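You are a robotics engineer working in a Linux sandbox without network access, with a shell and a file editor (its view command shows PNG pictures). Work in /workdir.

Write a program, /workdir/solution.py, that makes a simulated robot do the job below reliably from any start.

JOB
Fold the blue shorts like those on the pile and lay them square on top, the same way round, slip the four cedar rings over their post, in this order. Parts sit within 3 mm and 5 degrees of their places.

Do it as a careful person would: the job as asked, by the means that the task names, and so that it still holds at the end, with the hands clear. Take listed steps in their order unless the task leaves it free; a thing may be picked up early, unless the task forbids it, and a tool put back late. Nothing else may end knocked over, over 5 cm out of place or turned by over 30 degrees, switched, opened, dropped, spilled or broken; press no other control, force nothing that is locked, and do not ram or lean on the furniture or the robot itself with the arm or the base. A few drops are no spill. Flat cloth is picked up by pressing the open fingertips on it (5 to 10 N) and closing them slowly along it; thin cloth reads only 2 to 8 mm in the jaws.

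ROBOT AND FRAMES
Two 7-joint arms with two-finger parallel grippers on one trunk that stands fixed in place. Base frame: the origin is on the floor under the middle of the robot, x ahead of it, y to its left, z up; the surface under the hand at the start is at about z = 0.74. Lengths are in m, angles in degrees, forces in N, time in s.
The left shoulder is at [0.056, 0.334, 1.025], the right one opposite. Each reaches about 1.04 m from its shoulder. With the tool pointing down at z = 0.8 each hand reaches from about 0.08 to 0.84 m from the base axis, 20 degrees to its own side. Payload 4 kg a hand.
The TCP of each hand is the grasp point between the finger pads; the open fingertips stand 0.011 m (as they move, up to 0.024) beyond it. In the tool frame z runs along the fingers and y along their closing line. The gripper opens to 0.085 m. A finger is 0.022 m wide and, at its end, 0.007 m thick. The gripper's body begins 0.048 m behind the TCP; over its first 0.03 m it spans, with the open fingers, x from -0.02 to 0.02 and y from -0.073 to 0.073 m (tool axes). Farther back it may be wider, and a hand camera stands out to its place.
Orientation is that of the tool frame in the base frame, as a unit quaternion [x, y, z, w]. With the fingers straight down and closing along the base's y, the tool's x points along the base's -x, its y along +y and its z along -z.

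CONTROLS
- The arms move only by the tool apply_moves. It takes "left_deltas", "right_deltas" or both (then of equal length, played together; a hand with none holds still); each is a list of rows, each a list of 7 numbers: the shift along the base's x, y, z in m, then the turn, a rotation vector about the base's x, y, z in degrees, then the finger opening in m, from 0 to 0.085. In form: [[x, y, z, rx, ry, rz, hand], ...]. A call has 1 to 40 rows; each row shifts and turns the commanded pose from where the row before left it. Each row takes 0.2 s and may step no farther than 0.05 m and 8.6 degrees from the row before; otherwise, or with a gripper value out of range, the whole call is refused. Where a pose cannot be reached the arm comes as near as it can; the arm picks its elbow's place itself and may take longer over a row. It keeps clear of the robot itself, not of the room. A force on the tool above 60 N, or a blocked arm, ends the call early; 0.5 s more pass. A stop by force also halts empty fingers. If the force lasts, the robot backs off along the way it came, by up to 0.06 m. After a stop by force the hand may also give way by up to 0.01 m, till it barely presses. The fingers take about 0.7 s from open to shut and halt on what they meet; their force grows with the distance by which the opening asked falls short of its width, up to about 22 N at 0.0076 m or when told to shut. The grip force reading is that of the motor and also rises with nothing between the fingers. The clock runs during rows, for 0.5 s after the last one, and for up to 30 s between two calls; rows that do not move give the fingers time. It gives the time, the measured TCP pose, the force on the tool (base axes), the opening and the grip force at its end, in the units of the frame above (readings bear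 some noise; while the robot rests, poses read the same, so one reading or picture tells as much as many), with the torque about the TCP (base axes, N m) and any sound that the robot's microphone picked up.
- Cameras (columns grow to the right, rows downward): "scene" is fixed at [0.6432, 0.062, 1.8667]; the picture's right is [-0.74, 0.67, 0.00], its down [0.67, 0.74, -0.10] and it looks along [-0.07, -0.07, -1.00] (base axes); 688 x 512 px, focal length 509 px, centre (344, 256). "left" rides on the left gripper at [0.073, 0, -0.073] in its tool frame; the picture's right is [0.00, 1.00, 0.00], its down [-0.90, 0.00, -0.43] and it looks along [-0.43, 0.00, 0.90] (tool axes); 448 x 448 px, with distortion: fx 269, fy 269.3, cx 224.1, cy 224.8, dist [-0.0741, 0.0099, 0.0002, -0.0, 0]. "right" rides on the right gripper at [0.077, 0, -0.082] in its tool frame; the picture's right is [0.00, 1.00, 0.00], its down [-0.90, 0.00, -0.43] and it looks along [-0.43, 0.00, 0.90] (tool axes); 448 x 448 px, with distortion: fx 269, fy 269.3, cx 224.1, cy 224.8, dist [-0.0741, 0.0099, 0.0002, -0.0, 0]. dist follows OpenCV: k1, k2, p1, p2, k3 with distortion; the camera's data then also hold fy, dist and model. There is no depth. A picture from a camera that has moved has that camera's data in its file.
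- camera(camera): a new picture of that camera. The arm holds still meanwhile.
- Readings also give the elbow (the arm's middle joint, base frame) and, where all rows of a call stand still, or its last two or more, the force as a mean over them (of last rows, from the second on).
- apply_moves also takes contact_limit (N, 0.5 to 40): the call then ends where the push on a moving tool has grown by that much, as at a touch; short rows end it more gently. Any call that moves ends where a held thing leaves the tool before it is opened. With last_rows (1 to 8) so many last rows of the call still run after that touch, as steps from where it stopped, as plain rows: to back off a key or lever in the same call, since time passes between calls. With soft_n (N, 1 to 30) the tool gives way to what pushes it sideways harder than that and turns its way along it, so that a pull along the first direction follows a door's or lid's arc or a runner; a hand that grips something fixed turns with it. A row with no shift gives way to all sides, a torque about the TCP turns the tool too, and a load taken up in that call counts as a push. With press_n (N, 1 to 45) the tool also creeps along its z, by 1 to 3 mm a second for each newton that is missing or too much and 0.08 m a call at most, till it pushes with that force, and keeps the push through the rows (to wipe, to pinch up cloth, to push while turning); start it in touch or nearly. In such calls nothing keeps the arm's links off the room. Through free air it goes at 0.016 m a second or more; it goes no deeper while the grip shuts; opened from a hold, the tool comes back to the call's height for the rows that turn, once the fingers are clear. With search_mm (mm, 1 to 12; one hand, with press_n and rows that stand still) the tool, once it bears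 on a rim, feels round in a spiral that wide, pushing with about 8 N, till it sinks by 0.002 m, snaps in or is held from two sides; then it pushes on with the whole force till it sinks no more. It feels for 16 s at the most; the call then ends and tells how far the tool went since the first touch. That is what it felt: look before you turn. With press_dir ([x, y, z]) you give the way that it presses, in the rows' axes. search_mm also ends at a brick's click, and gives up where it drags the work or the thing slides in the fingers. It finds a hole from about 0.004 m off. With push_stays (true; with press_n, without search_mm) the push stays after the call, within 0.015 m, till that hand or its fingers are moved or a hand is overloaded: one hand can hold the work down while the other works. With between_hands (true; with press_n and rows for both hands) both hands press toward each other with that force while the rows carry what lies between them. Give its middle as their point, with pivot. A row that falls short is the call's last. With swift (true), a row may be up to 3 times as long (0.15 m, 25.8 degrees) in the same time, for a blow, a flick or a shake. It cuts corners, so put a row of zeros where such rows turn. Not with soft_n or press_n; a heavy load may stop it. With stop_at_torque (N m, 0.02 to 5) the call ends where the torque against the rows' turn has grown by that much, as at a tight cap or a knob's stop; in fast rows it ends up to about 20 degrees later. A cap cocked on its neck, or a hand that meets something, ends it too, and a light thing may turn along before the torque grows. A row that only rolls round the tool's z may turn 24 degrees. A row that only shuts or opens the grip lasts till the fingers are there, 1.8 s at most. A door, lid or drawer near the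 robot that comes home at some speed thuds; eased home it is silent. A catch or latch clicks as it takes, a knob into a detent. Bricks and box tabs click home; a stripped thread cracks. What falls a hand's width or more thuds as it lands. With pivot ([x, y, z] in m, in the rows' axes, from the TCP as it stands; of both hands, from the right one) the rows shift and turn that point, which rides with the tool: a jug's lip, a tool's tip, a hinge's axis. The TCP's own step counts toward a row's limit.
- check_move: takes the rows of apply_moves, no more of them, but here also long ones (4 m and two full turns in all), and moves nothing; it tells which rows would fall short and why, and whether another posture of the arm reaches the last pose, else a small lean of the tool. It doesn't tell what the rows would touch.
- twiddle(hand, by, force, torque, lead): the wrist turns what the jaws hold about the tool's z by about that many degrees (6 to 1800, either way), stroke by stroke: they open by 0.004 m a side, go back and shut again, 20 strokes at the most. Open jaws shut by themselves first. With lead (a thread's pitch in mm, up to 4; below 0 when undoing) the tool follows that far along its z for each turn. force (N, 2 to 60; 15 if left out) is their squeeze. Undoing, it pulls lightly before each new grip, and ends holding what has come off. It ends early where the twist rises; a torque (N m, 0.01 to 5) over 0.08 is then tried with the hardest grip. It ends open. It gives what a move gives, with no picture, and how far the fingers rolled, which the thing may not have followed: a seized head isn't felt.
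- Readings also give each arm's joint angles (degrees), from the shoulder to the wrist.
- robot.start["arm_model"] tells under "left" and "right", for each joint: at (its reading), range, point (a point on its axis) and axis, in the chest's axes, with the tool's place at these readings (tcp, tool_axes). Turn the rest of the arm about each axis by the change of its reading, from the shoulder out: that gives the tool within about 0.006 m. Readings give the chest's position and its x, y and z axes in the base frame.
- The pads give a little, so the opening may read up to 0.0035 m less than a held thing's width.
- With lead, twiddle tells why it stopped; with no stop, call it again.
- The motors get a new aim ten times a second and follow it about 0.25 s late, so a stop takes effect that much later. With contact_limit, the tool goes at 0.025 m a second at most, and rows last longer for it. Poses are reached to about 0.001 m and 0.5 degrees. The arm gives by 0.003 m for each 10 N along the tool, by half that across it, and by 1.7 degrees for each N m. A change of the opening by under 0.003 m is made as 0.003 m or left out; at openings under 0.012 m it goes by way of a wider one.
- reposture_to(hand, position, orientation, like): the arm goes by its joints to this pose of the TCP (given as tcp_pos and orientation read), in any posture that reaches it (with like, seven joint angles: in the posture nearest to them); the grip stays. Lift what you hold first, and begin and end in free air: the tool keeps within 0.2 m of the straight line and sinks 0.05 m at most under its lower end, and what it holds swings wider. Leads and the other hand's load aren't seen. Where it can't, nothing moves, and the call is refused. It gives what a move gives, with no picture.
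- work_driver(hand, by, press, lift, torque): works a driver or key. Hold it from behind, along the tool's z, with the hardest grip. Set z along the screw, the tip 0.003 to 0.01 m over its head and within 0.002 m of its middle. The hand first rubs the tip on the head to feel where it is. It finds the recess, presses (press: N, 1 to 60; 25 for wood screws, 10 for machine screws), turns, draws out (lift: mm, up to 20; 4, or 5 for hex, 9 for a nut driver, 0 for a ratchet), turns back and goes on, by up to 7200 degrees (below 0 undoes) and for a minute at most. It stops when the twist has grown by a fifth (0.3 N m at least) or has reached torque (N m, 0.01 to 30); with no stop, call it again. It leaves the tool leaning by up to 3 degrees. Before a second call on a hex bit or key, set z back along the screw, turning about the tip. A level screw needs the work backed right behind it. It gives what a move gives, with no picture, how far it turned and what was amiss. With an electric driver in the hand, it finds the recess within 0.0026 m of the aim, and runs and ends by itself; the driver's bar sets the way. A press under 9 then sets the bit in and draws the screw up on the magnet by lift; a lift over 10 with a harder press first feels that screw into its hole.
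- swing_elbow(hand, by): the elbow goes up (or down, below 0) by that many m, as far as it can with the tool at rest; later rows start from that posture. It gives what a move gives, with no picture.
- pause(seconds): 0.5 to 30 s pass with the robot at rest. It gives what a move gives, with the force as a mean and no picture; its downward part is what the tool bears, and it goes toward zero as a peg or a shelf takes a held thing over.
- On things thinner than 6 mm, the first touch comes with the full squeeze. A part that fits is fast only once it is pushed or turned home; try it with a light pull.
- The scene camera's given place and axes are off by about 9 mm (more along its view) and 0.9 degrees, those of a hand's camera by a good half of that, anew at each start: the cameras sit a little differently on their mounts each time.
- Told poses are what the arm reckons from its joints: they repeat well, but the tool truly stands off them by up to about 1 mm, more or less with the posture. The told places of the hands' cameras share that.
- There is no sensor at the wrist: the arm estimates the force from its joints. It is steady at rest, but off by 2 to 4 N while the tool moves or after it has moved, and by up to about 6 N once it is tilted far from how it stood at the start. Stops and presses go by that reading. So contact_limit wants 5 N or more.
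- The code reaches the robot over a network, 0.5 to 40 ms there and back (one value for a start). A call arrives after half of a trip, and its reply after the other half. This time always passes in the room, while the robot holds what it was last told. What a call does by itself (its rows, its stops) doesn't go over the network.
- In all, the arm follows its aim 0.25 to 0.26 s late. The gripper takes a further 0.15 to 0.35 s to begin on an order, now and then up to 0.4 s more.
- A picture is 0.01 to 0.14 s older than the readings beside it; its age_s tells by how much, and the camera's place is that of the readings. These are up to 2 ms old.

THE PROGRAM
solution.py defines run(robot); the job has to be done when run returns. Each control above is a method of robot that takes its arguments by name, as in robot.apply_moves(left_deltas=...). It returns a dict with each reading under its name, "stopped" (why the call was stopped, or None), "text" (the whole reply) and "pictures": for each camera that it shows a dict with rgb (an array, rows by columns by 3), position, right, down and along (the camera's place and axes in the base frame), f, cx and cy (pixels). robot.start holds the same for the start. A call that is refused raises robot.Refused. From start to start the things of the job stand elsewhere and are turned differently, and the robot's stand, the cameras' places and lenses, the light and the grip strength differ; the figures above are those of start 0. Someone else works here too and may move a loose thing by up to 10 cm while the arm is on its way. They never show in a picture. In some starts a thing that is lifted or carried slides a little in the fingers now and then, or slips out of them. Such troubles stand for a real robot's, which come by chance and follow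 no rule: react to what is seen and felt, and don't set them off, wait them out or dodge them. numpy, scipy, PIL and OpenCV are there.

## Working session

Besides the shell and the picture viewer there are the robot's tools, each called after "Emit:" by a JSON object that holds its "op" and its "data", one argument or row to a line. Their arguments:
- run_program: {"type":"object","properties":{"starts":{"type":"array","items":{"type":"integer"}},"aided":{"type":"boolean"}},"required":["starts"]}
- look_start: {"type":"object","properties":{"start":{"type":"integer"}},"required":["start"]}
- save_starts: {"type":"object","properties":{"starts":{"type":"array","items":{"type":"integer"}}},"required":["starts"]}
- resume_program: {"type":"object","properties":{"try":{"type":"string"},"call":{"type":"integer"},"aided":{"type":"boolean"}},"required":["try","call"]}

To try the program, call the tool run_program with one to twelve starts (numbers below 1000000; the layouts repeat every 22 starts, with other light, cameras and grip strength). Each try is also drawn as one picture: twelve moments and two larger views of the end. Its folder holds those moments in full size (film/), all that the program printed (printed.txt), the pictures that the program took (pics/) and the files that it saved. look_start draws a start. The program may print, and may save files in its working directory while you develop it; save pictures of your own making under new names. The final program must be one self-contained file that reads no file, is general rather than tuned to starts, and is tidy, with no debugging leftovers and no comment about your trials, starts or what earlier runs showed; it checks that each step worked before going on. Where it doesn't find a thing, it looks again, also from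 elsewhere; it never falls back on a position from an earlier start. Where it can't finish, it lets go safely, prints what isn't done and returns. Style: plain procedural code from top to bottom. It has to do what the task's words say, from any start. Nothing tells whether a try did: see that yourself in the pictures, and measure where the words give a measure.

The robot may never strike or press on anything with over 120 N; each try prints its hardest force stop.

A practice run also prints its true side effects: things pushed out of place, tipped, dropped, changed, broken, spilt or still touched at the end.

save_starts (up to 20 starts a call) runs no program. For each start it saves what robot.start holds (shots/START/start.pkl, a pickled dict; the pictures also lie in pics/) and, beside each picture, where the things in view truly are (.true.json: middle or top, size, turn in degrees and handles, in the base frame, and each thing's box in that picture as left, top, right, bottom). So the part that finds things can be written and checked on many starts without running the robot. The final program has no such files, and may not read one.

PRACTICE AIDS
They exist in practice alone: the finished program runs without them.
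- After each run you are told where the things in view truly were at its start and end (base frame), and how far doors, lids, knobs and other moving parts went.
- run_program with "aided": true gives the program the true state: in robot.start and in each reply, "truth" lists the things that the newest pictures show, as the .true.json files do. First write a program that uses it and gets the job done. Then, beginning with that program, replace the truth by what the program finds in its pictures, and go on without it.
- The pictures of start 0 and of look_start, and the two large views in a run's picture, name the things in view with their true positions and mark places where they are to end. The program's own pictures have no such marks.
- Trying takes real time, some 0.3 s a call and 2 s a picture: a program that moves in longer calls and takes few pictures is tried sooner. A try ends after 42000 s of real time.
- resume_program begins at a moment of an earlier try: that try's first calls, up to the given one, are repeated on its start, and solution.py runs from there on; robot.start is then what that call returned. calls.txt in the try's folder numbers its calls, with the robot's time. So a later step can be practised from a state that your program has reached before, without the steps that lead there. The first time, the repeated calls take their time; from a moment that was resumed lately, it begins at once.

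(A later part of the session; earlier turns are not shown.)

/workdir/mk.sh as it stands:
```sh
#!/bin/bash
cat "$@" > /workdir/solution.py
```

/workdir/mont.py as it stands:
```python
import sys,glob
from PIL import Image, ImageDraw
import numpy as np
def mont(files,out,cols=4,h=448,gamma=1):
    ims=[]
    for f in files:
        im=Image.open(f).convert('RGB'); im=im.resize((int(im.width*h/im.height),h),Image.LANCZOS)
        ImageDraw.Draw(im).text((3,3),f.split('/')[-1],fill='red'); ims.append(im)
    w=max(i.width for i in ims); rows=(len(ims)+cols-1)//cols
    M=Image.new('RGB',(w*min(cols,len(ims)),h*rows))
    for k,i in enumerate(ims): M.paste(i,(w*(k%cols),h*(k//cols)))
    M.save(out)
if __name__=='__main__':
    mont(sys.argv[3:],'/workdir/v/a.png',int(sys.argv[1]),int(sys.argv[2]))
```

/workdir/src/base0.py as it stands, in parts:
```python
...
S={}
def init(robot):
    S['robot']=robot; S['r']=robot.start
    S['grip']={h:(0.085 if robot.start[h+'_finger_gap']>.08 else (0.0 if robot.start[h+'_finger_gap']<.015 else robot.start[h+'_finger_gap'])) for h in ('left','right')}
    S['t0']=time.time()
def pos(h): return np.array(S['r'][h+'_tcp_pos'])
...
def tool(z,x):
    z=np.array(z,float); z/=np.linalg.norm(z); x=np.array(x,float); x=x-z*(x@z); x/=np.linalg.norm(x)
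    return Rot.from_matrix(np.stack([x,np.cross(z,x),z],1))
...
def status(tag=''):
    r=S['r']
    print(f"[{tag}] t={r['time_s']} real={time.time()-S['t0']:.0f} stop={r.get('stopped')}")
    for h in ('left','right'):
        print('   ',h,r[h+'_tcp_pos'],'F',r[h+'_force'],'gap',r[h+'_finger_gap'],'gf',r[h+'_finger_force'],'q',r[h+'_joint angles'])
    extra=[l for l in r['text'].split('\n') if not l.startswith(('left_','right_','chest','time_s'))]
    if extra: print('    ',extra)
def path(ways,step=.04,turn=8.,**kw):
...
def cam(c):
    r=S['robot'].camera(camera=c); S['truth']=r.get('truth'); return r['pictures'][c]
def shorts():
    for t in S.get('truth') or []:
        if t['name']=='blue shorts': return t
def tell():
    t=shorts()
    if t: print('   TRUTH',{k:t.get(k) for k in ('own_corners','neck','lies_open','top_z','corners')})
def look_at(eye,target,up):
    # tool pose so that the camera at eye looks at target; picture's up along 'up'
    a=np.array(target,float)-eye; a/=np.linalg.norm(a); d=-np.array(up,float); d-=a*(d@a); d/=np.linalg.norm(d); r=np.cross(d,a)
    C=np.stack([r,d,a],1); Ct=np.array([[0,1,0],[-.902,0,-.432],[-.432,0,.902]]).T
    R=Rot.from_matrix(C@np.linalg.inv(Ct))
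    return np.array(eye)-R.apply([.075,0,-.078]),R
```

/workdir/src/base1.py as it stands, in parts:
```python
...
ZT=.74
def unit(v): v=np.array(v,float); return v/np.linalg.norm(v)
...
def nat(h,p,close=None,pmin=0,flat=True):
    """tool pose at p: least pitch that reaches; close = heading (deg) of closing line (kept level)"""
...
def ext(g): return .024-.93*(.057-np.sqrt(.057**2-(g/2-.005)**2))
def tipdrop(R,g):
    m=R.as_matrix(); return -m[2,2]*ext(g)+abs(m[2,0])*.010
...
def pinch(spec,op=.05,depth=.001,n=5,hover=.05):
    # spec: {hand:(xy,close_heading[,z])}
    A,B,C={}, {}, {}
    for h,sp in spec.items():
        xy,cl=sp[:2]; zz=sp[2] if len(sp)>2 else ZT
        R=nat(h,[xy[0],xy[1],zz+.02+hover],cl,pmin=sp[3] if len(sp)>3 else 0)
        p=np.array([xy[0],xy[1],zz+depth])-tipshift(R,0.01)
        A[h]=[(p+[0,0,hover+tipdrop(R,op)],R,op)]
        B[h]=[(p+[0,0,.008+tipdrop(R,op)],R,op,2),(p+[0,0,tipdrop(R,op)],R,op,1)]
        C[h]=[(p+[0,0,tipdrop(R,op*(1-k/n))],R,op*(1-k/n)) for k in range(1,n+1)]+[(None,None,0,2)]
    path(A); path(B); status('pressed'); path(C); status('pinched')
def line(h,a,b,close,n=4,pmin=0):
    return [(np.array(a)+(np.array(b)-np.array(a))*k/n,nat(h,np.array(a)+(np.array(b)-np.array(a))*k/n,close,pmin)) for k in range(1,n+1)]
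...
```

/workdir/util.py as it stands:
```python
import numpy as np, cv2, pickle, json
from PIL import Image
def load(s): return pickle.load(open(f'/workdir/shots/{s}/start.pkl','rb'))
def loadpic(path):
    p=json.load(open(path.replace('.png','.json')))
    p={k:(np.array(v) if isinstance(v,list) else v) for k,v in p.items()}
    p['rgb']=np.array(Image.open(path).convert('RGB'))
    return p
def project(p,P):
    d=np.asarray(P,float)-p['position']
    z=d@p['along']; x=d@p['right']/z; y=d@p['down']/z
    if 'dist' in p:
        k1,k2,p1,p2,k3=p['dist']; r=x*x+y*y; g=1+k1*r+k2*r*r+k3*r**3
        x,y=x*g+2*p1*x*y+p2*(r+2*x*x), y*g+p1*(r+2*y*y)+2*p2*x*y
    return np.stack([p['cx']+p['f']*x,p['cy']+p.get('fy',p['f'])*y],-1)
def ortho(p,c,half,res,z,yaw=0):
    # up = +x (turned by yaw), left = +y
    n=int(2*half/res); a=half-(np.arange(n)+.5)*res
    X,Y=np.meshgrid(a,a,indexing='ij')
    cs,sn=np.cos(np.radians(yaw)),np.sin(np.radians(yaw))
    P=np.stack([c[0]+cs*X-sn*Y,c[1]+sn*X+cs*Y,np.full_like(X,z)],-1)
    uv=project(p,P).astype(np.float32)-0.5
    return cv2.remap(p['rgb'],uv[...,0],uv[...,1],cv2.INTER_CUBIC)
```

```bash
cd /workdir; ls -ld --time-style=full-iso runs/*; for d in $(ls -d runs/* | tail -2); do echo $d; cut -c1-260 $d/printed.txt; done; python3 mont.py 4 448 $(for d in $(ls -d runs/* | tail -2); do ls $d/pics/*.png | tail -n +5; done)
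```

```text
drwxr-xr-x 3 agent agent 4096 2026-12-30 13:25:23.948997031 +0000 runs/003_start21
drwxr-xr-x 4 agent agent 4096 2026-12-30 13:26:54.777000862 +0000 runs/004_start21
drwxr-xr-x 4 agent agent 4096 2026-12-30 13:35:08.953021706 +0000 runs/005_start11
drwxr-xr-x 4 agent agent 4096 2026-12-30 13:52:03.357064492 +0000 runs/006_start11
drwxr-xr-x 4 agent agent 4096 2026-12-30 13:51:34.589063278 +0000 runs/006_start9
runs/006_start11
   TRUTH {'own_corners': [[0.717, 0.064, 0.741], [0.719, -0.112, 0.741], [0.683, 0.0, 0.761], [0.713, 0.009, 0.768]], 'neck': [0.73, 0.059, 0.764], 'lies_open': 0.21, 'top_z': 0.82, 'corners': [[0.529, 0.03, 0.751], [0.678, -0.127, 0.772], [0.833, -0.087, 0.74
[flip] t=2.9 real=7 stop=None
    left [0.4823, 0.2488, 0.9996] F [-0.1, 0.9, 1.3] gap 0.0852 gf 0.0 q [55.9, 31.1, 71.4, 93.8, -30.3, 77.2, 34.7]
    right [0.4422, -0.1254, 1.0001] F [-0.6, 0.1, 0.7] gap 0.0852 gf 0.0 q [72.6, 31.5, 71.0, 93.1, -30.5, 77.6, 17.4]
     ["left joints allow a turn about the tool's z of: [160.0, -240.0]", "right joints allow a turn about the tool's z of: [220.0, -180.0]"]
[pressed] t=6.8 real=37 stop=None
    left [0.5536, 0.024, 0.7644] F [-1.9, 0.4, 5.3] gap 0.0508 gf 0.7 q [57.4, 63.3, 53.8, 77.5, -52.8, 65.4, 23.1]
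    right [0.8142, -0.0735, 0.768] F [-1.6, 0.1, 6.2] gap 0.0504 gf 0.4 q [29.1, 77.6, 51.3, 31.0, -55.0, 66.9, 16.3]
     ["left joints allow a turn about the tool's z of: [220.0, -200.0]", "right joints allow a turn about the tool's z of: [190.0, -160.0]"]
[pinched] t=11.3 real=194 stop=None
    left [0.5548, 0.0224, 0.7677] F [1.4, -0.3, 8.2] gap 0.0088 gf 21.6 q [57.6, 63.1, 53.9, 77.0, -52.2, 65.6, 22.4]
    right [0.8148, -0.0711, 0.7734] F [-1.8, 0.4, 11.7] gap 0.0088 gf 23.6 q [29.1, 77.4, 51.4, 30.3, -54.6, 67.4, 15.4]
     ["left joints allow a turn about the tool's z of: [220.0, -200.0]", "right joints allow a turn about the tool's z of: [190.0, -160.0]"]
[up] t=15.3 real=312 stop=None
    left [0.7172, 0.1416, 1.2734] F [-0.3, -0.2, -1.0] gap 0.0076 gf 18.4 q [42.1, 38.1, 71.7, 34.1, -42.5, 85.4, -2.5]
    right [0.7191, -0.1437, 1.2692] F [-2.1, 0.2, -1.2] gap 0.0072 gf 19.6 q [42.0, 38.0, 70.1, 34.8, -41.0, 84.5, -2.5]
     ["left joints allow a turn about the tool's z of: [180.0, -170.0]", "right joints allow a turn about the tool's z of: [170.0, -180.0]"]
   TRUTH {'own_corners': [[0.744, 0.209, 1.122], [0.78, -0.14, 1.103], [0.72, -0.137, 1.051], [0.787, 0.018, 0.867]], 'neck': [0.71, -0.052, 0.988], 'lies_open': 0.16, 'top_z': 1.28, 'corners': [[0.67, -0.154, 1.188], [0.786, -0.161, 1.1], [0.772, 0.207, 1.143
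[out] t=18.1 real=366 stop=None
    left [0.9201, 0.1599, 1.2013] F [0.1, 0.8, -0.7] gap 0.0076 gf 18.2 q [28.6, 54.9, 67.4, 27.0, -52.3, 55.6, -2.3]
    right [0.92, -0.1602, 1.2006] F [-2.3, 0.1, -0.7] gap 0.0072 gf 19.4 q [28.6, 54.7, 66.7, 27.4, -51.8, 55.3, -1.7]
     ["left joints allow a turn about the tool's z of: [180.0, -170.0]", "right joints allow a turn about the tool's z of: [170.0, -180.0]"]
   TRUTH {'own_corners': [[0.965, 0.231, 1.062], [1.003, -0.168, 1.041], [0.953, -0.129, 0.984], [1.02, 0.031, 0.809]], 'neck': [0.935, -0.082, 0.914], 'lies_open': 0.17, 'top_z': 1.214, 'corners': [[0.887, -0.164, 1.138], [1.002, -0.189, 1.039], [0.991, 0.226
[laid] t=22.8 real=445 stop=None
    left [0.4817, 0.1601, 0.7894] F [-0.5, 1.1, -0.4] gap 0.0072 gf 17.3 q [52.3, 47.1, 48.3, 105.7, -46.8, 49.0, 19.8]
    right [0.4801, -0.1601, 0.7896] F [0.9, 0.0, 1.6] gap 0.0072 gf 19.2 q [57.3, 51.7, 58.1, 105.7, -54.0, 55.5, 25.5]
     ["left joints allow a turn about the tool's z of: [250.0, 0.0]", "right joints allow a turn about the tool's z of: [20.0, -250.0]"]
[away] t=27.2 real=519 stop=None
    left [0.3995, 0.3795, 0.9994] F [-0.4, -0.5, -0.7] gap 0.0604 gf 0.1 q [49.1, 14.5, 71.6, 108.5, -15.3, 67.7, 28.0]
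    right [0.4003, -0.3788, 0.9984] F [-1.0, -0.6, 0.2] gap 0.06 gf 0.0 q [54.7, 20.9, 83.8, 108.6, -22.1, 70.5, 36.3]
     ["left joints allow a turn about the tool's z of: [160.0, -260.0]", "right joints allow a turn about the tool's z of: [260.0, -160.0]"]
   TRUTH {'own_corners': [[0.617, 0.232, 0.741], [0.539, -0.255, 0.744], [0.563, -0.226, 0.761], [0.866, -0.039, 0.753]], 'neck': [0.719, -0.147, 0.742], 'lies_open': 0.57, 'top_z': 0.807, 'corners': [[0.454, 0.165, 0.756], [0.536, -0.268, 0.743], [0.869, -0.0
runs/006_start9
   TRUTH {'own_corners': [[0.761, 0.029, 0.741], [0.757, -0.147, 0.741], [0.725, -0.034, 0.761], [0.755, -0.026, 0.768]], 'neck': [0.774, 0.024, 0.764], 'lies_open': 0.21, 'top_z': 0.82, 'corners': [[0.572, 0.002, 0.751], [0.689, -0.154, 0.771], [0.872, -0.126
[flip] t=3.1 real=7 stop=None
    left [0.4689, 0.2732, 1.0] F [-2.7, -1.6, -0.9] gap 0.0853 gf 0.0 q [148.7, -22.0, 129.8, 96.7, 17.7, 69.5, -8.2]
    right [0.4448, -0.1151, 1.0] F [1.4, -1.4, 0.1] gap 0.0853 gf 0.1 q [73.6, 33.4, 72.5, 91.8, -32.2, 78.8, 17.6]
     ["left joints allow a turn about the tool's z of: [230.0, -180.0]", "right joints allow a turn about the tool's z of: [220.0, -180.0]"]
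[pressed] t=6.2 real=20 stop=None
    left [0.469, 0.2735, 1.0001] F [-1.9, -1.5, -0.9] gap 0.0853 gf 0.1 q [148.6, -22.0, 129.7, 96.7, 17.8, 69.5, -8.0]
    right [0.5967, -0.0061, 0.7648] F [-1.3, -1.8, 4.2] gap 0.0504 gf 1.5 q [54.0, 68.4, 56.9, 64.9, -54.9, 72.1, -0.8]
     ["right joints allow a turn about the tool's z of: [180.0, -230.0]"]
[pinched] t=13.9 real=209 stop=None
    left [0.469, 0.2735, 1.0001] F [-2.0, -1.7, -0.9] gap 0.0853 gf 0.1 q [148.6, -22.0, 129.7, 96.7, 17.8, 69.5, -8.0]
    right [0.5975, -0.0058, 0.7686] F [0.8, -2.2, 9.4] gap 0.0065 gf 16.8 q [54.2, 68.0, 57.0, 65.1, -54.7, 71.9, -1.2]
     ["right joints allow a turn about the tool's z of: [180.0, -230.0]"]
[up] t=20.9 real=358 stop=None
    left [0.5705, 0.4453, 0.9756] F [1.8, -1.7, 1.2] gap 0.0853 gf 0.1 q [111.5, -117.0, 82.3, 64.4, -3.5, 87.5, 97.0]
    right [0.6475, 0.0008, 1.4433] F [-0.9, -2.1, -2.9] gap 0.005 gf 30.9 q [48.5, 27.7, 64.3, 27.3, -49.3, 78.1, 11.4]
     ["left joints allow a turn about the tool's z of: [90.0, -310.0]", "right joints allow a turn about the tool's z of: [190.0, -170.0]"]
   TRUTH {'own_corners': [[0.639, 0.096, 1.319], [0.576, 0.02, 0.934], [0.627, 0.071, 0.931], [0.719, 0.07, 1.026]], 'neck': [0.728, -0.009, 1.0], 'lies_open': 0.12, 'top_z': 1.455, 'corners': [[0.564, 0.019, 0.946], [0.676, -0.091, 0.989], [0.806, -0.003, 1.0
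   TRUTH {'own_corners': [[0.643, 0.095, 1.317], [0.595, 0.015, 0.93], [0.647, 0.065, 0.928], [0.735, 0.057, 1.025]], 'neck': [0.74, -0.019, 1.002], 'lies_open': 0.12, 'top_z': 1.455, 'corners': [[0.582, 0.015, 0.942], [0.688, -0.099, 0.991], [0.816, -0.021, 1
```

View /workdir/v/a.png

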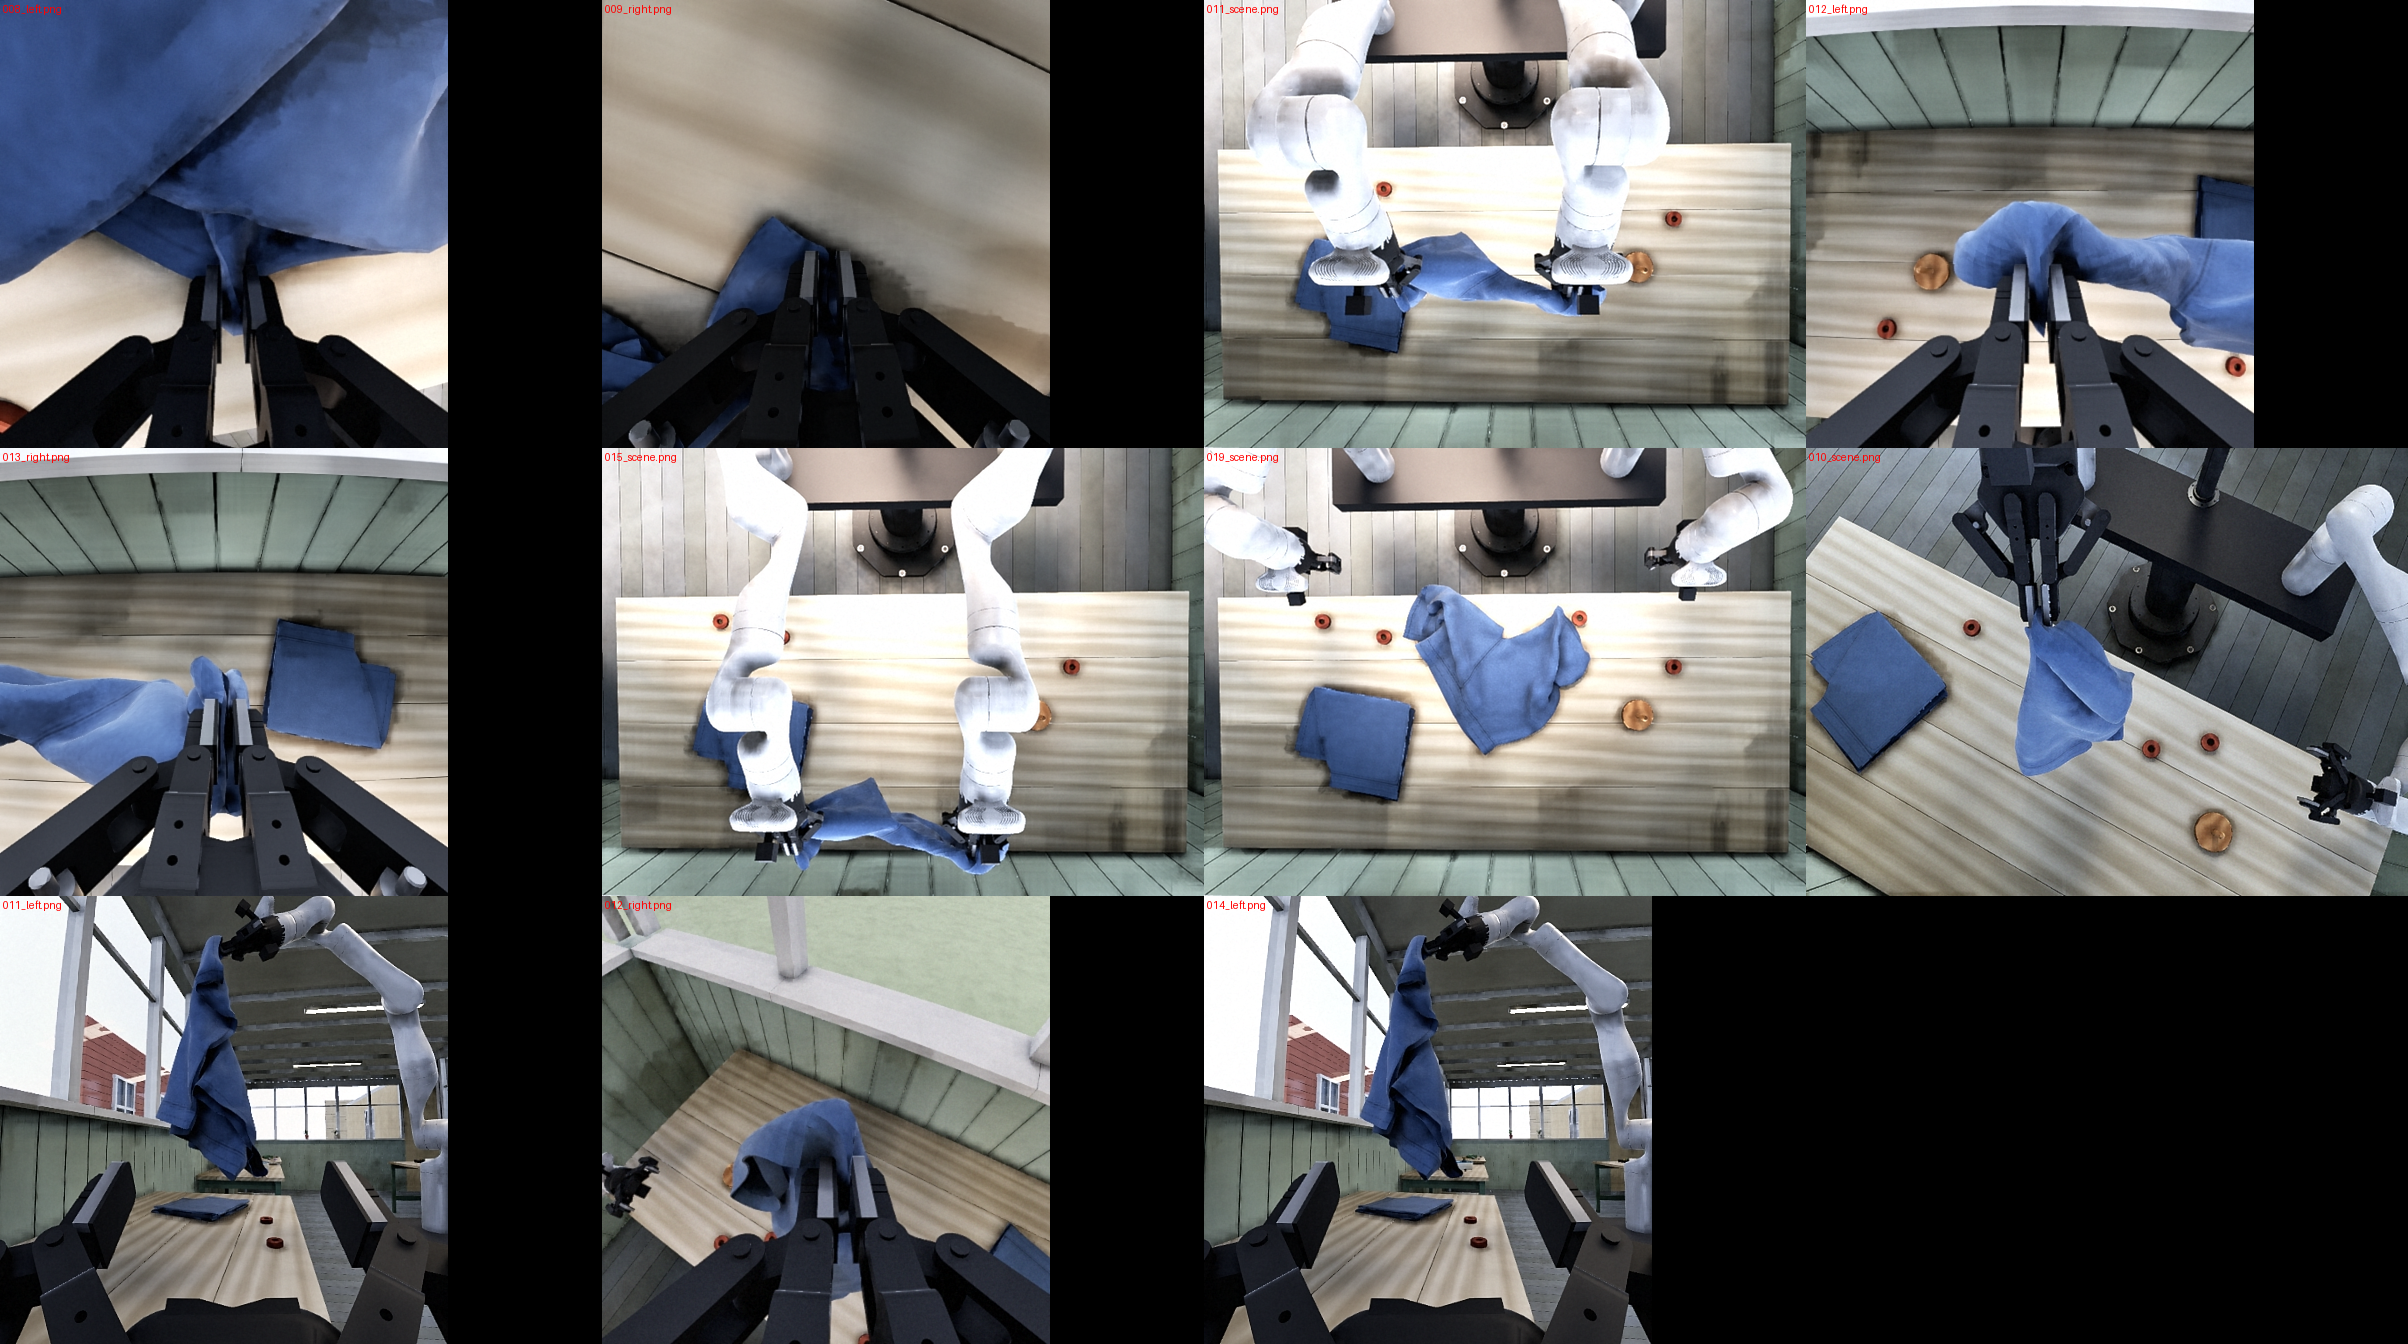

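```bash
cd /workdir; python3 -c "
from util import *
a=ortho(loadpic('runs/006_start11/pics/019_scene.png'),[.65,0],.35,.001,.745)
b=Image.open('runs/006_start9/pics/014_left.png').crop((120,20,330,300)).resize((525,700),Image.BICUBIC)
b=(255*(np.array(b)/255.)**.6).astype(np.uint8)
Image.fromarray(np.hstack([a,b])).save('v/a.png')"
```

```text
Traceback (most recent call last):
  File "<string>", line 6, in <module>
    Image.fromarray(np.hstack([a,b])).save('v/a.png')
                    ~~~~~~~~~^^^^^^^
ValueError: all the input array dimensions except for the concatenation axis must match exactly, but along dimension 0, the array at index 0 has size 699 and the array at index 1 has size 700
```

View /workdir/v/a.png

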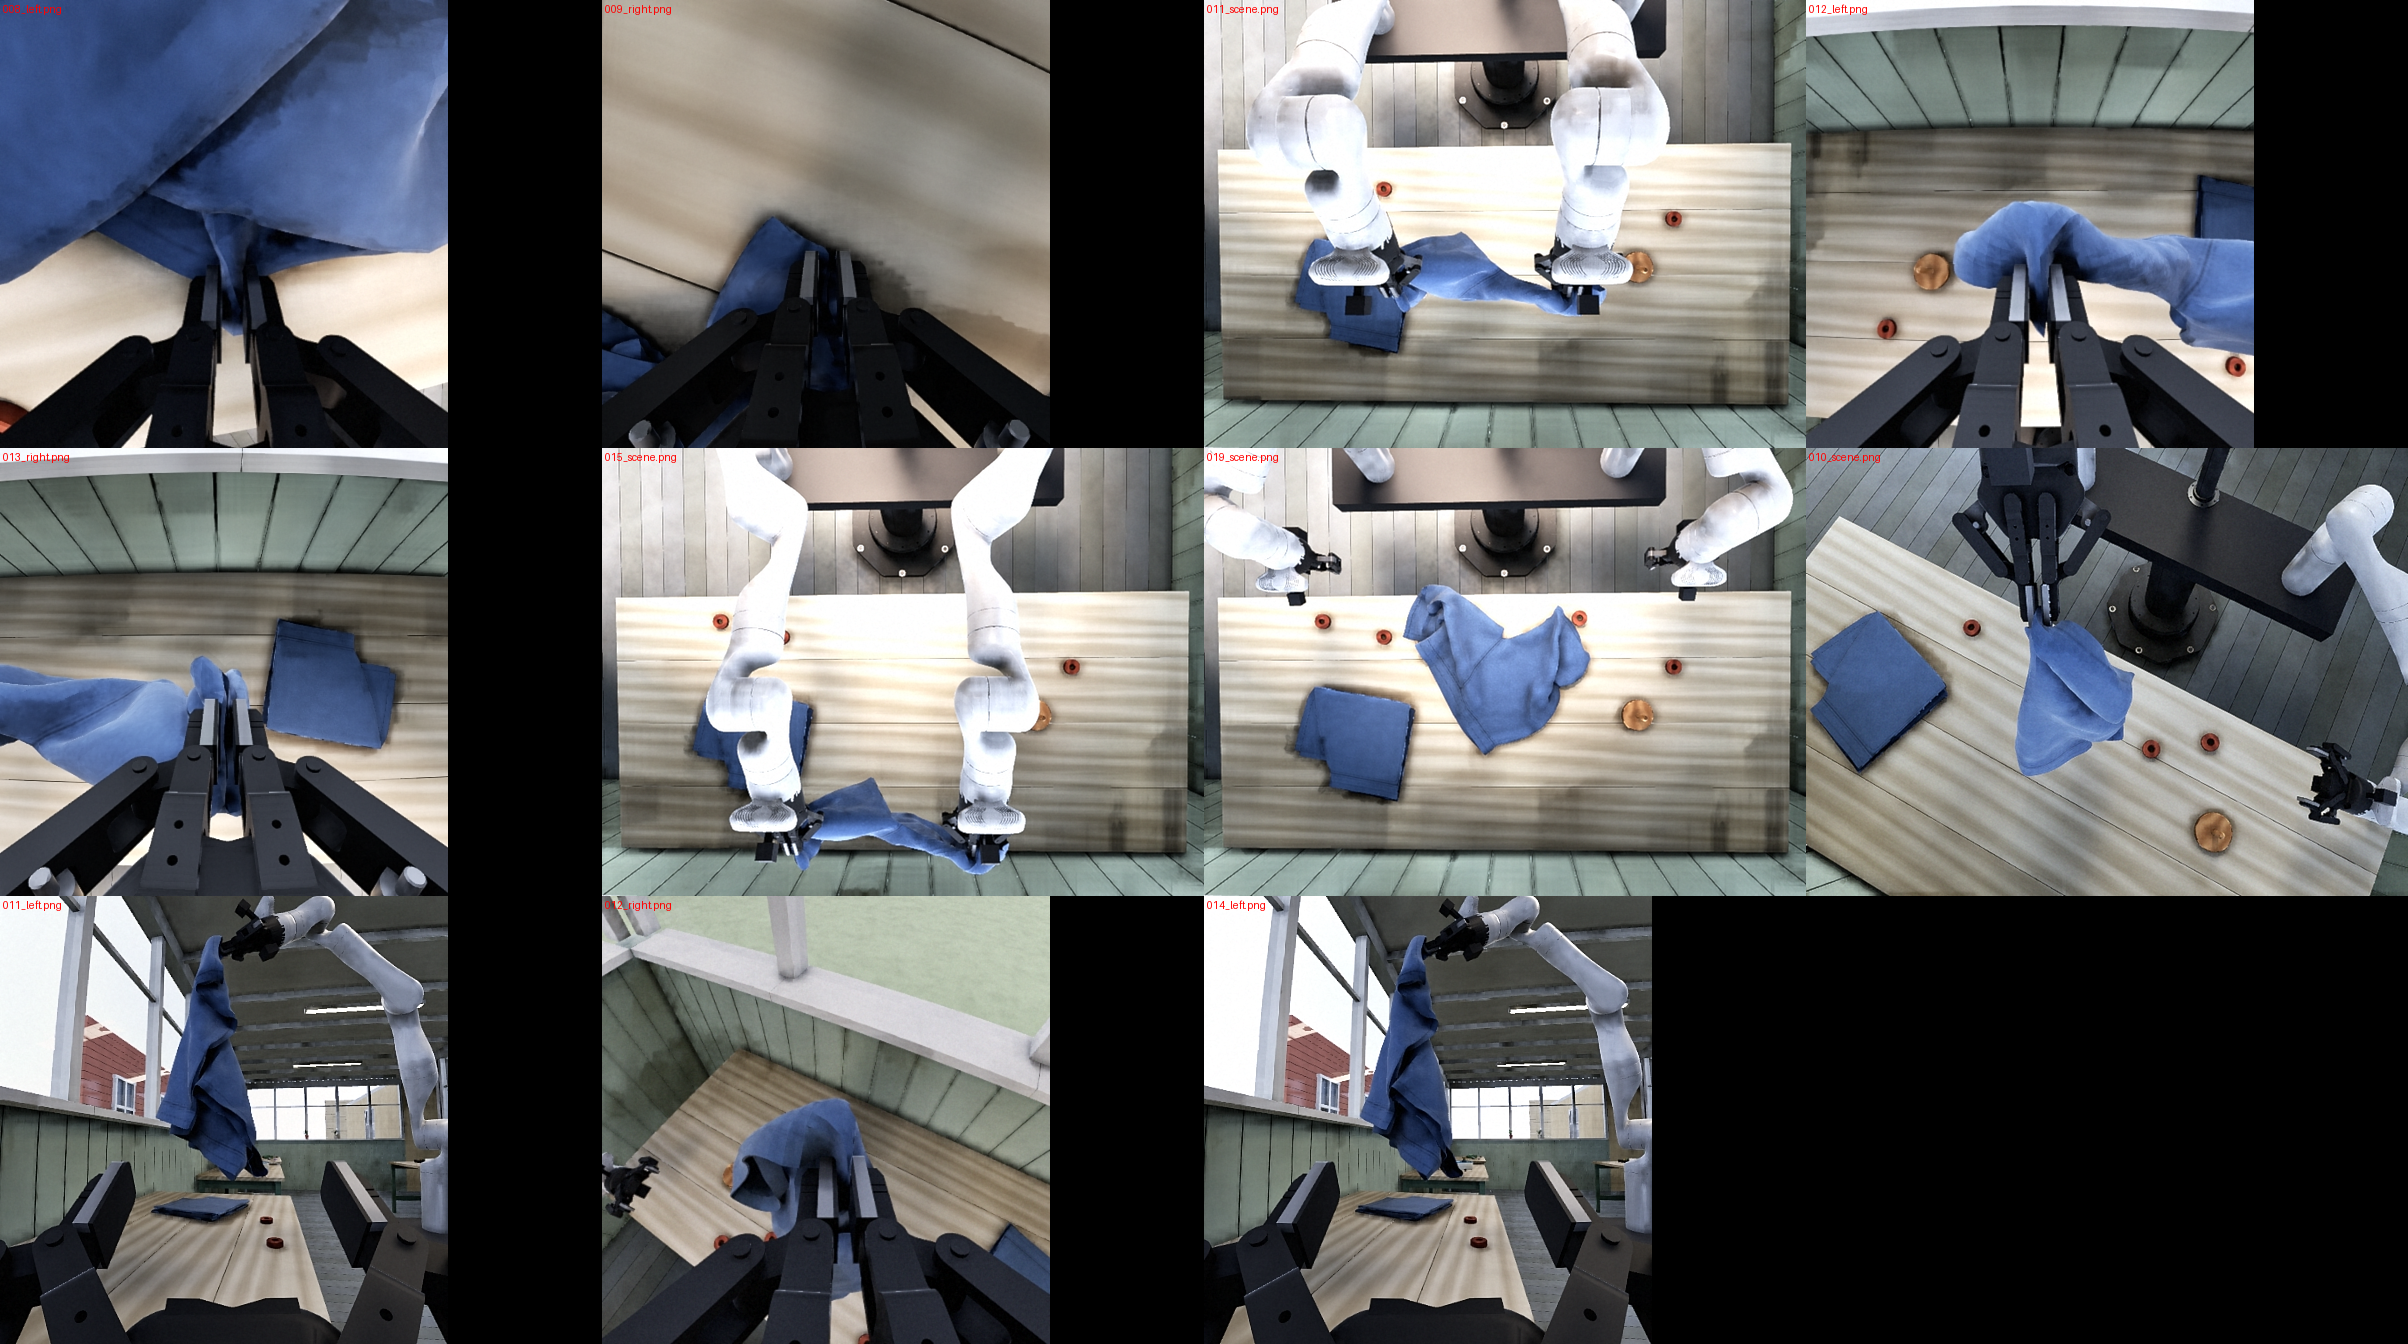

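```bash
cd /workdir; sed -i 's/n=int(2\*half\/res)/n=int(round(2*half\/res))/' util.py; rm v/a.png; python3 -c "
from util import *
a=ortho(loadpic('runs/006_start11/pics/019_scene.png'),[.65,0],.35,.001,.745)
b=Image.open('runs/006_start9/pics/014_left.png').convert('RGB').crop((120,20,330,300)).resize((525,700),Image.BICUBIC)
b=(255*(np.array(b)/255.)**.6).astype(np.uint8)
Image.fromarray(np.hstack([a,b])).save('v/a.png')"
```

```text
(no output)
```

View /workdir/v/a.png

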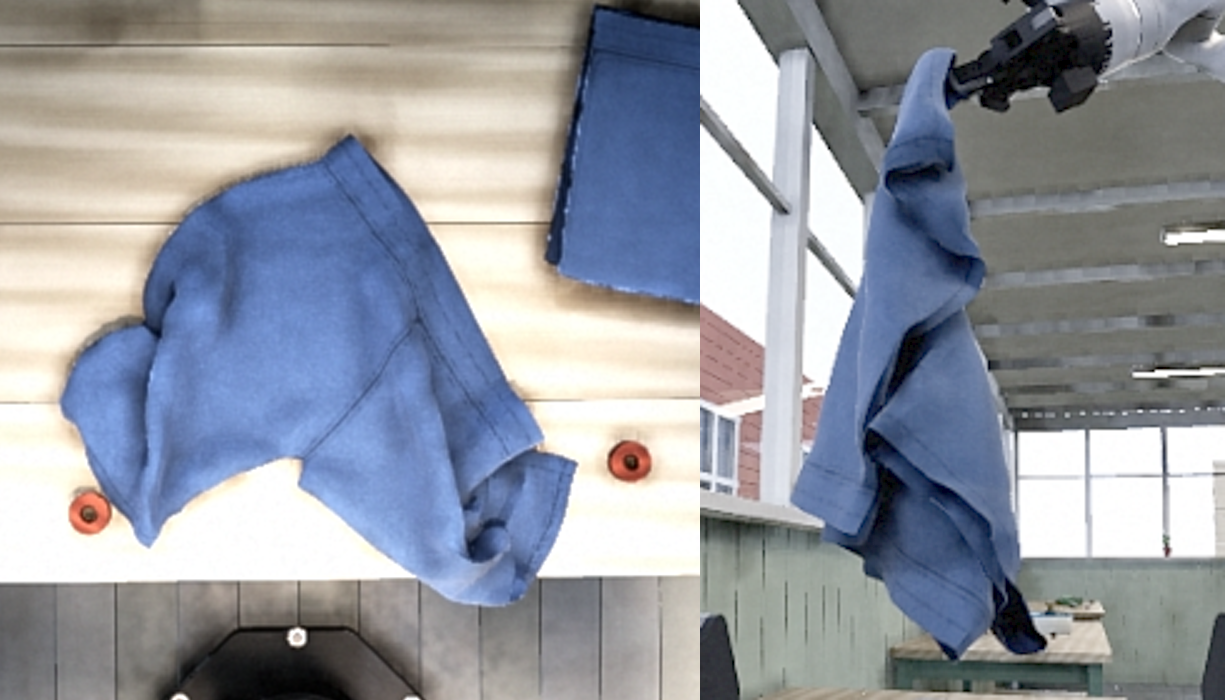

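```bash
cd /workdir; python3 - <<'E'
s=open('src/base1.py').read()
s=s.replace("C[h]=[(p+[0,0,tipdrop(R,op*(1-k/n))],R,op*(1-k/n)) for k in range(1,n+1)]+[(None,None,0,2)]","C[h]=[(p+[0,0,tipdrop(R,.02)],R,0.0),(None,None,0,1)]")
s=s.replace("path(A); path(B); status('pressed'); path(C); status('pinched')","path({h:A[h]+B[h] for h in A}); status('pressed'); path(C); status('pinched')")
open('src/base1.py','w').write(s)
s=open('src/base0.py').read()
s=s.replace("""    print(f"[{tag}] t={r['time_s']} real={time.time()-S['t0']:.0f} stop={r.get('stopped')}")
    for h in ('left','right'):
        print('   ',h,r[h+'_tcp_pos'],'F',r[h+'_force'],'gap',r[h+'_finger_gap'],'gf',r[h+'_finger_force'],'q',r[h+'_joint angles'])
    extra=[l for l in r['text'].split('\\n') if not l.startswith(('left_','right_','chest','time_s'))]""","""    print(f"[{tag}] t={r['time_s']} real={time.time()-S['t0']:.0f}",*[f"{h[0]}:{np.round(r[h+'_tcp_pos'],3).tolist()} F{r[h+'_force']} g{r[h+'_finger_gap']}" for h in ('left','right')])
    extra=[l for l in r['text'].split('\\n') if not l.startswith(('left_','right_','chest','time_s')) and 'allow a turn' not in l]""")
s=s.replace("('own_corners','neck','lies_open','top_z','corners')","('own_corners','neck','lies_open','top_z')")
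open('src/base0.py','w').write(s)
E
cat > src/e3.py <<'E'
def run(robot):
    init(robot); cam('scene'); t=shorts(); tell()
    O=np.array(t['own_corners'])[:,:2]; W1,W2=O[2],O[3]
    u=unit(W2-W1); d=np.array([-u[1],u[0]]); hd=np.degrees(np.arctan2(u[1],u[0]))
    pinch({'left':(W2-u*.02+d*.018,hd+15),'right':(W1+u*.02+d*.018,hd)},op=.04)
    cam('left');cam('right')
    sep=.315
    L=[];Rr=[]
    for k,(c,a) in enumerate([([.68,-.1,.9],45),([.6,-.05,1.1],65),([.48,0.03,1.24],85),([.36,.06,1.20],90)]):
        v=np.array([np.cos(np.radians(a)),np.sin(np.radians(a)),0])*sep/2
        L.append((c+v,nat('left',c+v,a))); Rr.append((c-v,nat('right',c-v,a)))
    path({'left':L,'right':Rr}); status('up'); cam('scene');tell();cam('left')
    path({'left':line('left',pos('left'),[.93,.06+sep/2,.775],90,5),'right':line('right',pos('right'),[.93,.06-sep/2,.775],90,5)}); status('laid')
    path({h:[(None,None,.04,1),(pos(h)+[0,0,.06],),(np.array([.6,s*.5,1.0]),)] for h,s in (('left',1),('right',-1))}); status('away')
    cam('scene');tell()
E
./mk.sh src/base0.py src/base1.py src/e3.py
cat > show.py <<'E'
import sys,glob,os
from util import *
from PIL import ImageDraw
# usage: show.py run cols size cx cy half z spec...   (spec: NNN prefix; 'o' suffix = ortho)
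def show(run,specs,cols=3,size=500,c=(.7,0),half=.4,z=.745,gamma=.8):
    T=[]
    for sp in specs:
        r=run
        if ':' in sp: r,sp=sp.split(':'); r=glob.glob(f'/workdir/runs/{r}*')[0]
        o=sp.endswith('o'); f=sorted(glob.glob(f"{r}/pics/{int(sp.rstrip('o')):03d}_*.png"))[0]
        p=loadpic(f)
        im=ortho(p,c,half,2*half/size,z) if o else cv2.resize(p['rgb'],(size,size*p['rgb'].shape[0]//p['rgb'].shape[1]),interpolation=cv2.INTER_AREA)
        t=np.zeros((size,size,3),np.uint8); t[:im.shape[0],:im.shape[1]]=im[:size,:size]
        t=(255*(t/255.)**gamma).astype(np.uint8)
        cv2.putText(t,r.split('/')[-1][:12]+' '+os.path.basename(f)[:5],(3,14),0,.45,(255,0,0),1); T.append(t)
    cols=min(cols,len(T))
    while len(T)%cols: T.append(T[0]*0)
    Image.fromarray(np.vstack([np.hstack(T[i:i+cols]) for i in range(0,len(T),cols)])).save('/workdir/v/a.png')
def last(): return sorted(glob.glob('/workdir/runs/*'))[-1]
def auto(run=None,**kw):
    run=run or last(); sp=[]
    for f in sorted(glob.glob(run+'/pics/*.png')):
        b=os.path.basename(f)
        if b.startswith('000'): continue
        sp.append(b[:3]+('o' if 'scene' in b else ''))
    show(run,sp[kw.pop('skip',0):],**kw)
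E
```

```text
(no output)
```

Emit:
{"op": "resume_program", "data": {
  "try": "runs/006_start11",
  "call": 16,
  "aided": true
}}

```text
start 11: the program ran to its end; ended at 49 s after 11 calls; force stops 0; side effects: none; picture: runs/007_start11/film.png
truly, at the start (base frame, m): blue shorts middle [0.687, -0.011, 0.766], its own corners (two of the hem, then the upper outer ends) [[0.717, 0.064, 0.741], [0.719, -0.112, 0.741], [0.683, 0.0, 0.761], [0.713, 0.009, 0.768]], the middle of its top edge [0.73, 0.059, 0.764], 21% lying open; ring post middle [0.757, 0.383, 0.782], turned -147.0 degrees; cedar ring middle [0.489, 0.225, 0.747], turned -121.0 degrees; cedar ring middle [0.625, 0.481, 0.747], turned -3.0 degrees; cedar ring middle [0.537, -0.319, 0.747], turned -75.0 degrees; cedar ring middle [0.492, -0.492, 0.747], turned 117.0 degrees
truly, at the end (base frame, m): blue shorts middle [0.728, 0.05, 0.744], its own corners (two of the hem, then the upper outer ends) [[0.491, 0.322, 0.755], [0.506, -0.241, 0.746], [0.964, -0.108, 0.746], [0.955, 0.233, 0.75]], the middle of its top edge [0.958, 0.068, 0.742], 92% lying open; ring post middle [0.757, 0.383, 0.782], turned -147.0 degrees; cedar ring middle [0.49, 0.225, 0.747], turned -121.0 degrees; cedar ring middle [0.625, 0.481, 0.747], turned -3.0 degrees; cedar ring middle [0.537, -0.319, 0.747], turned -75.0 degrees; cedar ring middle [0.492, -0.492, 0.747], turned 117.0 degrees; folded shorts middle [0.828, -0.416, 0.764], turned -100.0 degrees; folded shorts middle [0.824, -0.407, 0.748], turned -102.0 degrees
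   TRUTH {'own_corners': [[0.617, 0.232, 0.741], [0.539, -0.255, 0.744], [0.563, -0.226, 0.761], [0.866, -0.039, 0.753]], 'neck': [0.719, -0.147, 0.742], 'lies_open': 0.57, 'top_z': 0.807}
[pressed] t=31.7 real=19 l:[0.837, -0.032, 0.769] F[-1.6, 0.9, 3.7] g0.0396 r:[0.57, -0.2, 0.766] F[-1.4, -0.1, 5.5] g0.04
[pinched] t=33.4 real=46 l:[0.834, -0.037, 0.77] F[-4.3, -0.7, 6.8] g0.0088 r:[0.574, -0.199, 0.767] F[1.4, 2.7, 9.0] g0.008
[up] t=38.4 real=113 l:[0.362, 0.217, 1.192] F[-0.9, -9.2, -1.5] g0.0088 r:[0.356, -0.093, 1.194] F[0.2, 9.1, -1.5] g0.0064
   TRUTH {'own_corners': [[0.298, 0.304, 0.769], [0.299, -0.147, 0.751], [0.375, -0.095, 1.17], [0.376, 0.22, 1.164]], 'neck': [0.38, 0.069, 1.131], 'lies_open': 0.23, 'top_z': 1.19}
[laid] t=43.0 real=182 l:[0.929, 0.214, 0.777] F[-0.5, -5.4, -0.5] g0.0088 r:[0.929, -0.093, 0.778] F[-2.0, 6.7, 0.3] g0.006
[away] t=48.6 real=219 l:[0.6, 0.51, 1.0] F[0.4, 0.9, -0.4] g0.0404 r:[0.601, -0.51, 1.0] F[-1.7, 0.1, -0.2] g0.0404
   TRUTH {'own_corners': [[0.491, 0.322, 0.755], [0.506, -0.241, 0.746], [0.964, -0.108, 0.746], [0.955, 0.233, 0.75]], 'neck': [0.958, 0.068, 0.742], 'lies_open': 0.92, 'top_z': 0.765}
```

```bash
cd /workdir; d=$(ls -d runs/* | tail -1); ls $d/pics | grep png; tail -n 12 $d/calls.txt; rm v/a.png; python3 -c "
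from show import *
auto(skip=1,size=480)"
```

```text
021_scene.png
022_scene.png
026_left.png
027_right.png
029_scene.png
030_left.png
034_scene.png
16 27.2 s camera
17 27.3 s camera
18 31.7 s apply_moves
19 33.4 s apply_moves
20 33.4 s camera
21 33.4 s camera
22 38.4 s apply_moves
23 38.4 s camera
24 38.4 s camera
25 43.0 s apply_moves
26 48.6 s apply_moves
27 48.7 s camera
```

```bash
cd /workdir; python3 -c "
from show import *
show(last(),['26','27','30'],size=380)
a=np.array(Image.open('v/a.png'))
b=ortho(loadpic(last()+'/pics/034_scene.png'),[.72,.05],.57,.001,.745)[240:-240]
Image.fromarray(np.vstack([a,b])).save('v/a.png')"
```

```text
(no output)
```

View /workdir/v/a.png

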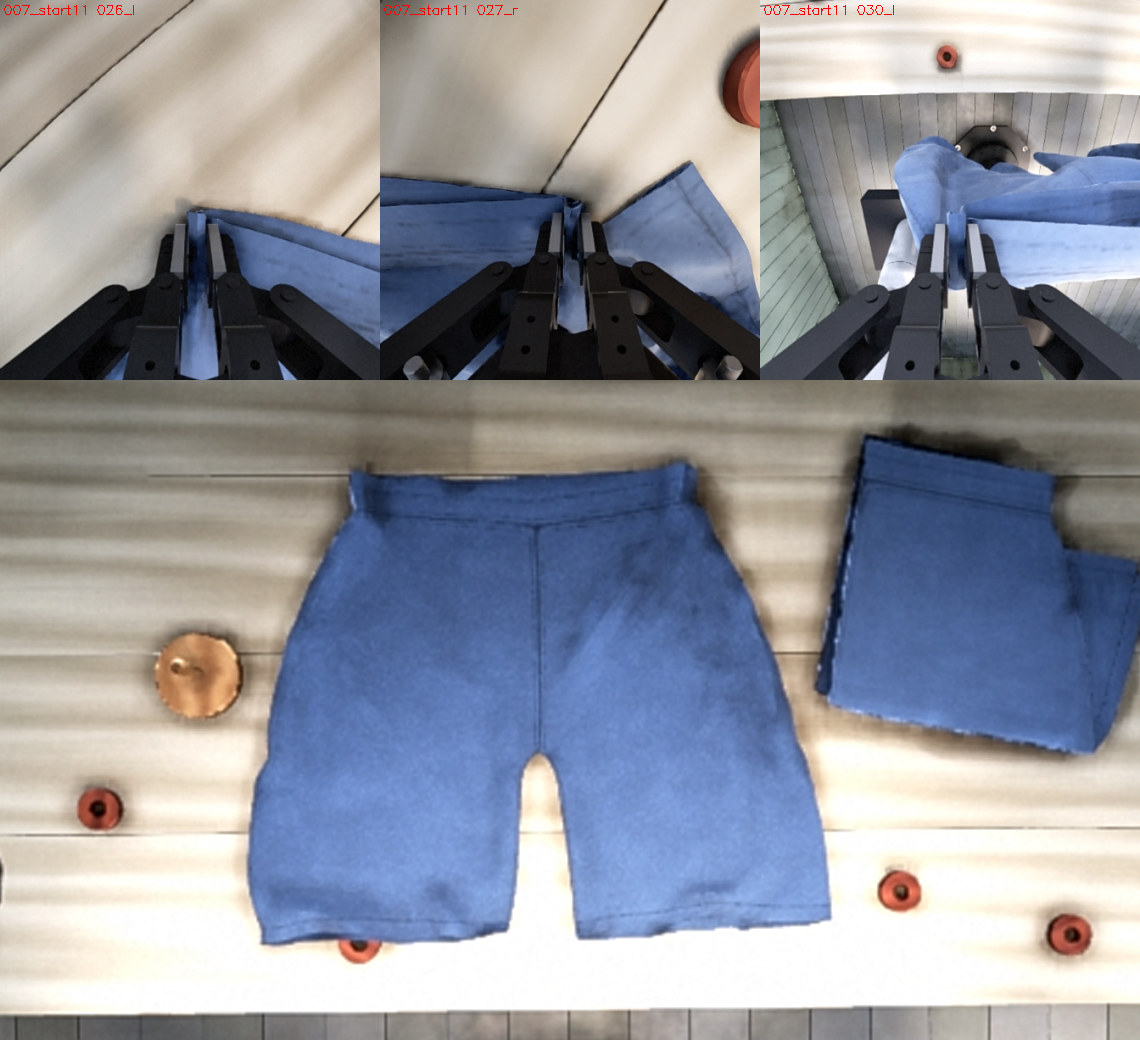

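```bash
cd /workdir; cat > src/e4.py <<'E'
def run(robot):
    init(robot)
    yc=.054; x=.715
    pinch({'left':([x,.315-.012],90)},op=.04)
    p0=pos('left'); r=p0[1]-yc
    W=[]
    for a in np.radians([15,35,60,90,120,145,165,180]):
        p=np.array([x+.008*a/np.pi,yc+r*np.cos(a)+(0.005 if a>3 else 0),.775+.72*r*np.sin(a)]); W.append((p,nat('left',p,90)))
    path({'left':W[:4]}); cam('right'); cam('scene')
    path({'left':W[4:]}); status('over')
    path({'left':[(None,None,.04,1),(pos('left')+[0,-.02,.05],),(np.array([.55,.45,1.0]),nat('left',[.55,.45,1.0],90))]}); status('away')
    cam('scene');tell()
    p=np.array([.695,yc-.135,.83])
    R=tool([0,0,-1],[0,1,0])
    path({'right':[(p,R,.05)]})
    path({'right':[([p[0],p[1],.775],),([p[0],p[1],ZT+.005+ext(.05)],)]}); status('pressed')
    path({'right':[([p[0],p[1],ZT+.005+ext(.02)],None,0),(None,None,0,1)]}); status('pinched')
    P,RL=look_at(np.array([.42,.15,.98]),[.7,-.1,.92],[0,0,1])
    path({'right':[([p[0],p[1],1.06],)]}); status('up')
    cam('scene');tell();cam('left');cam('right')
E
./mk.sh src/base0.py src/base1.py src/e4.py
```

```text
(no output)
```

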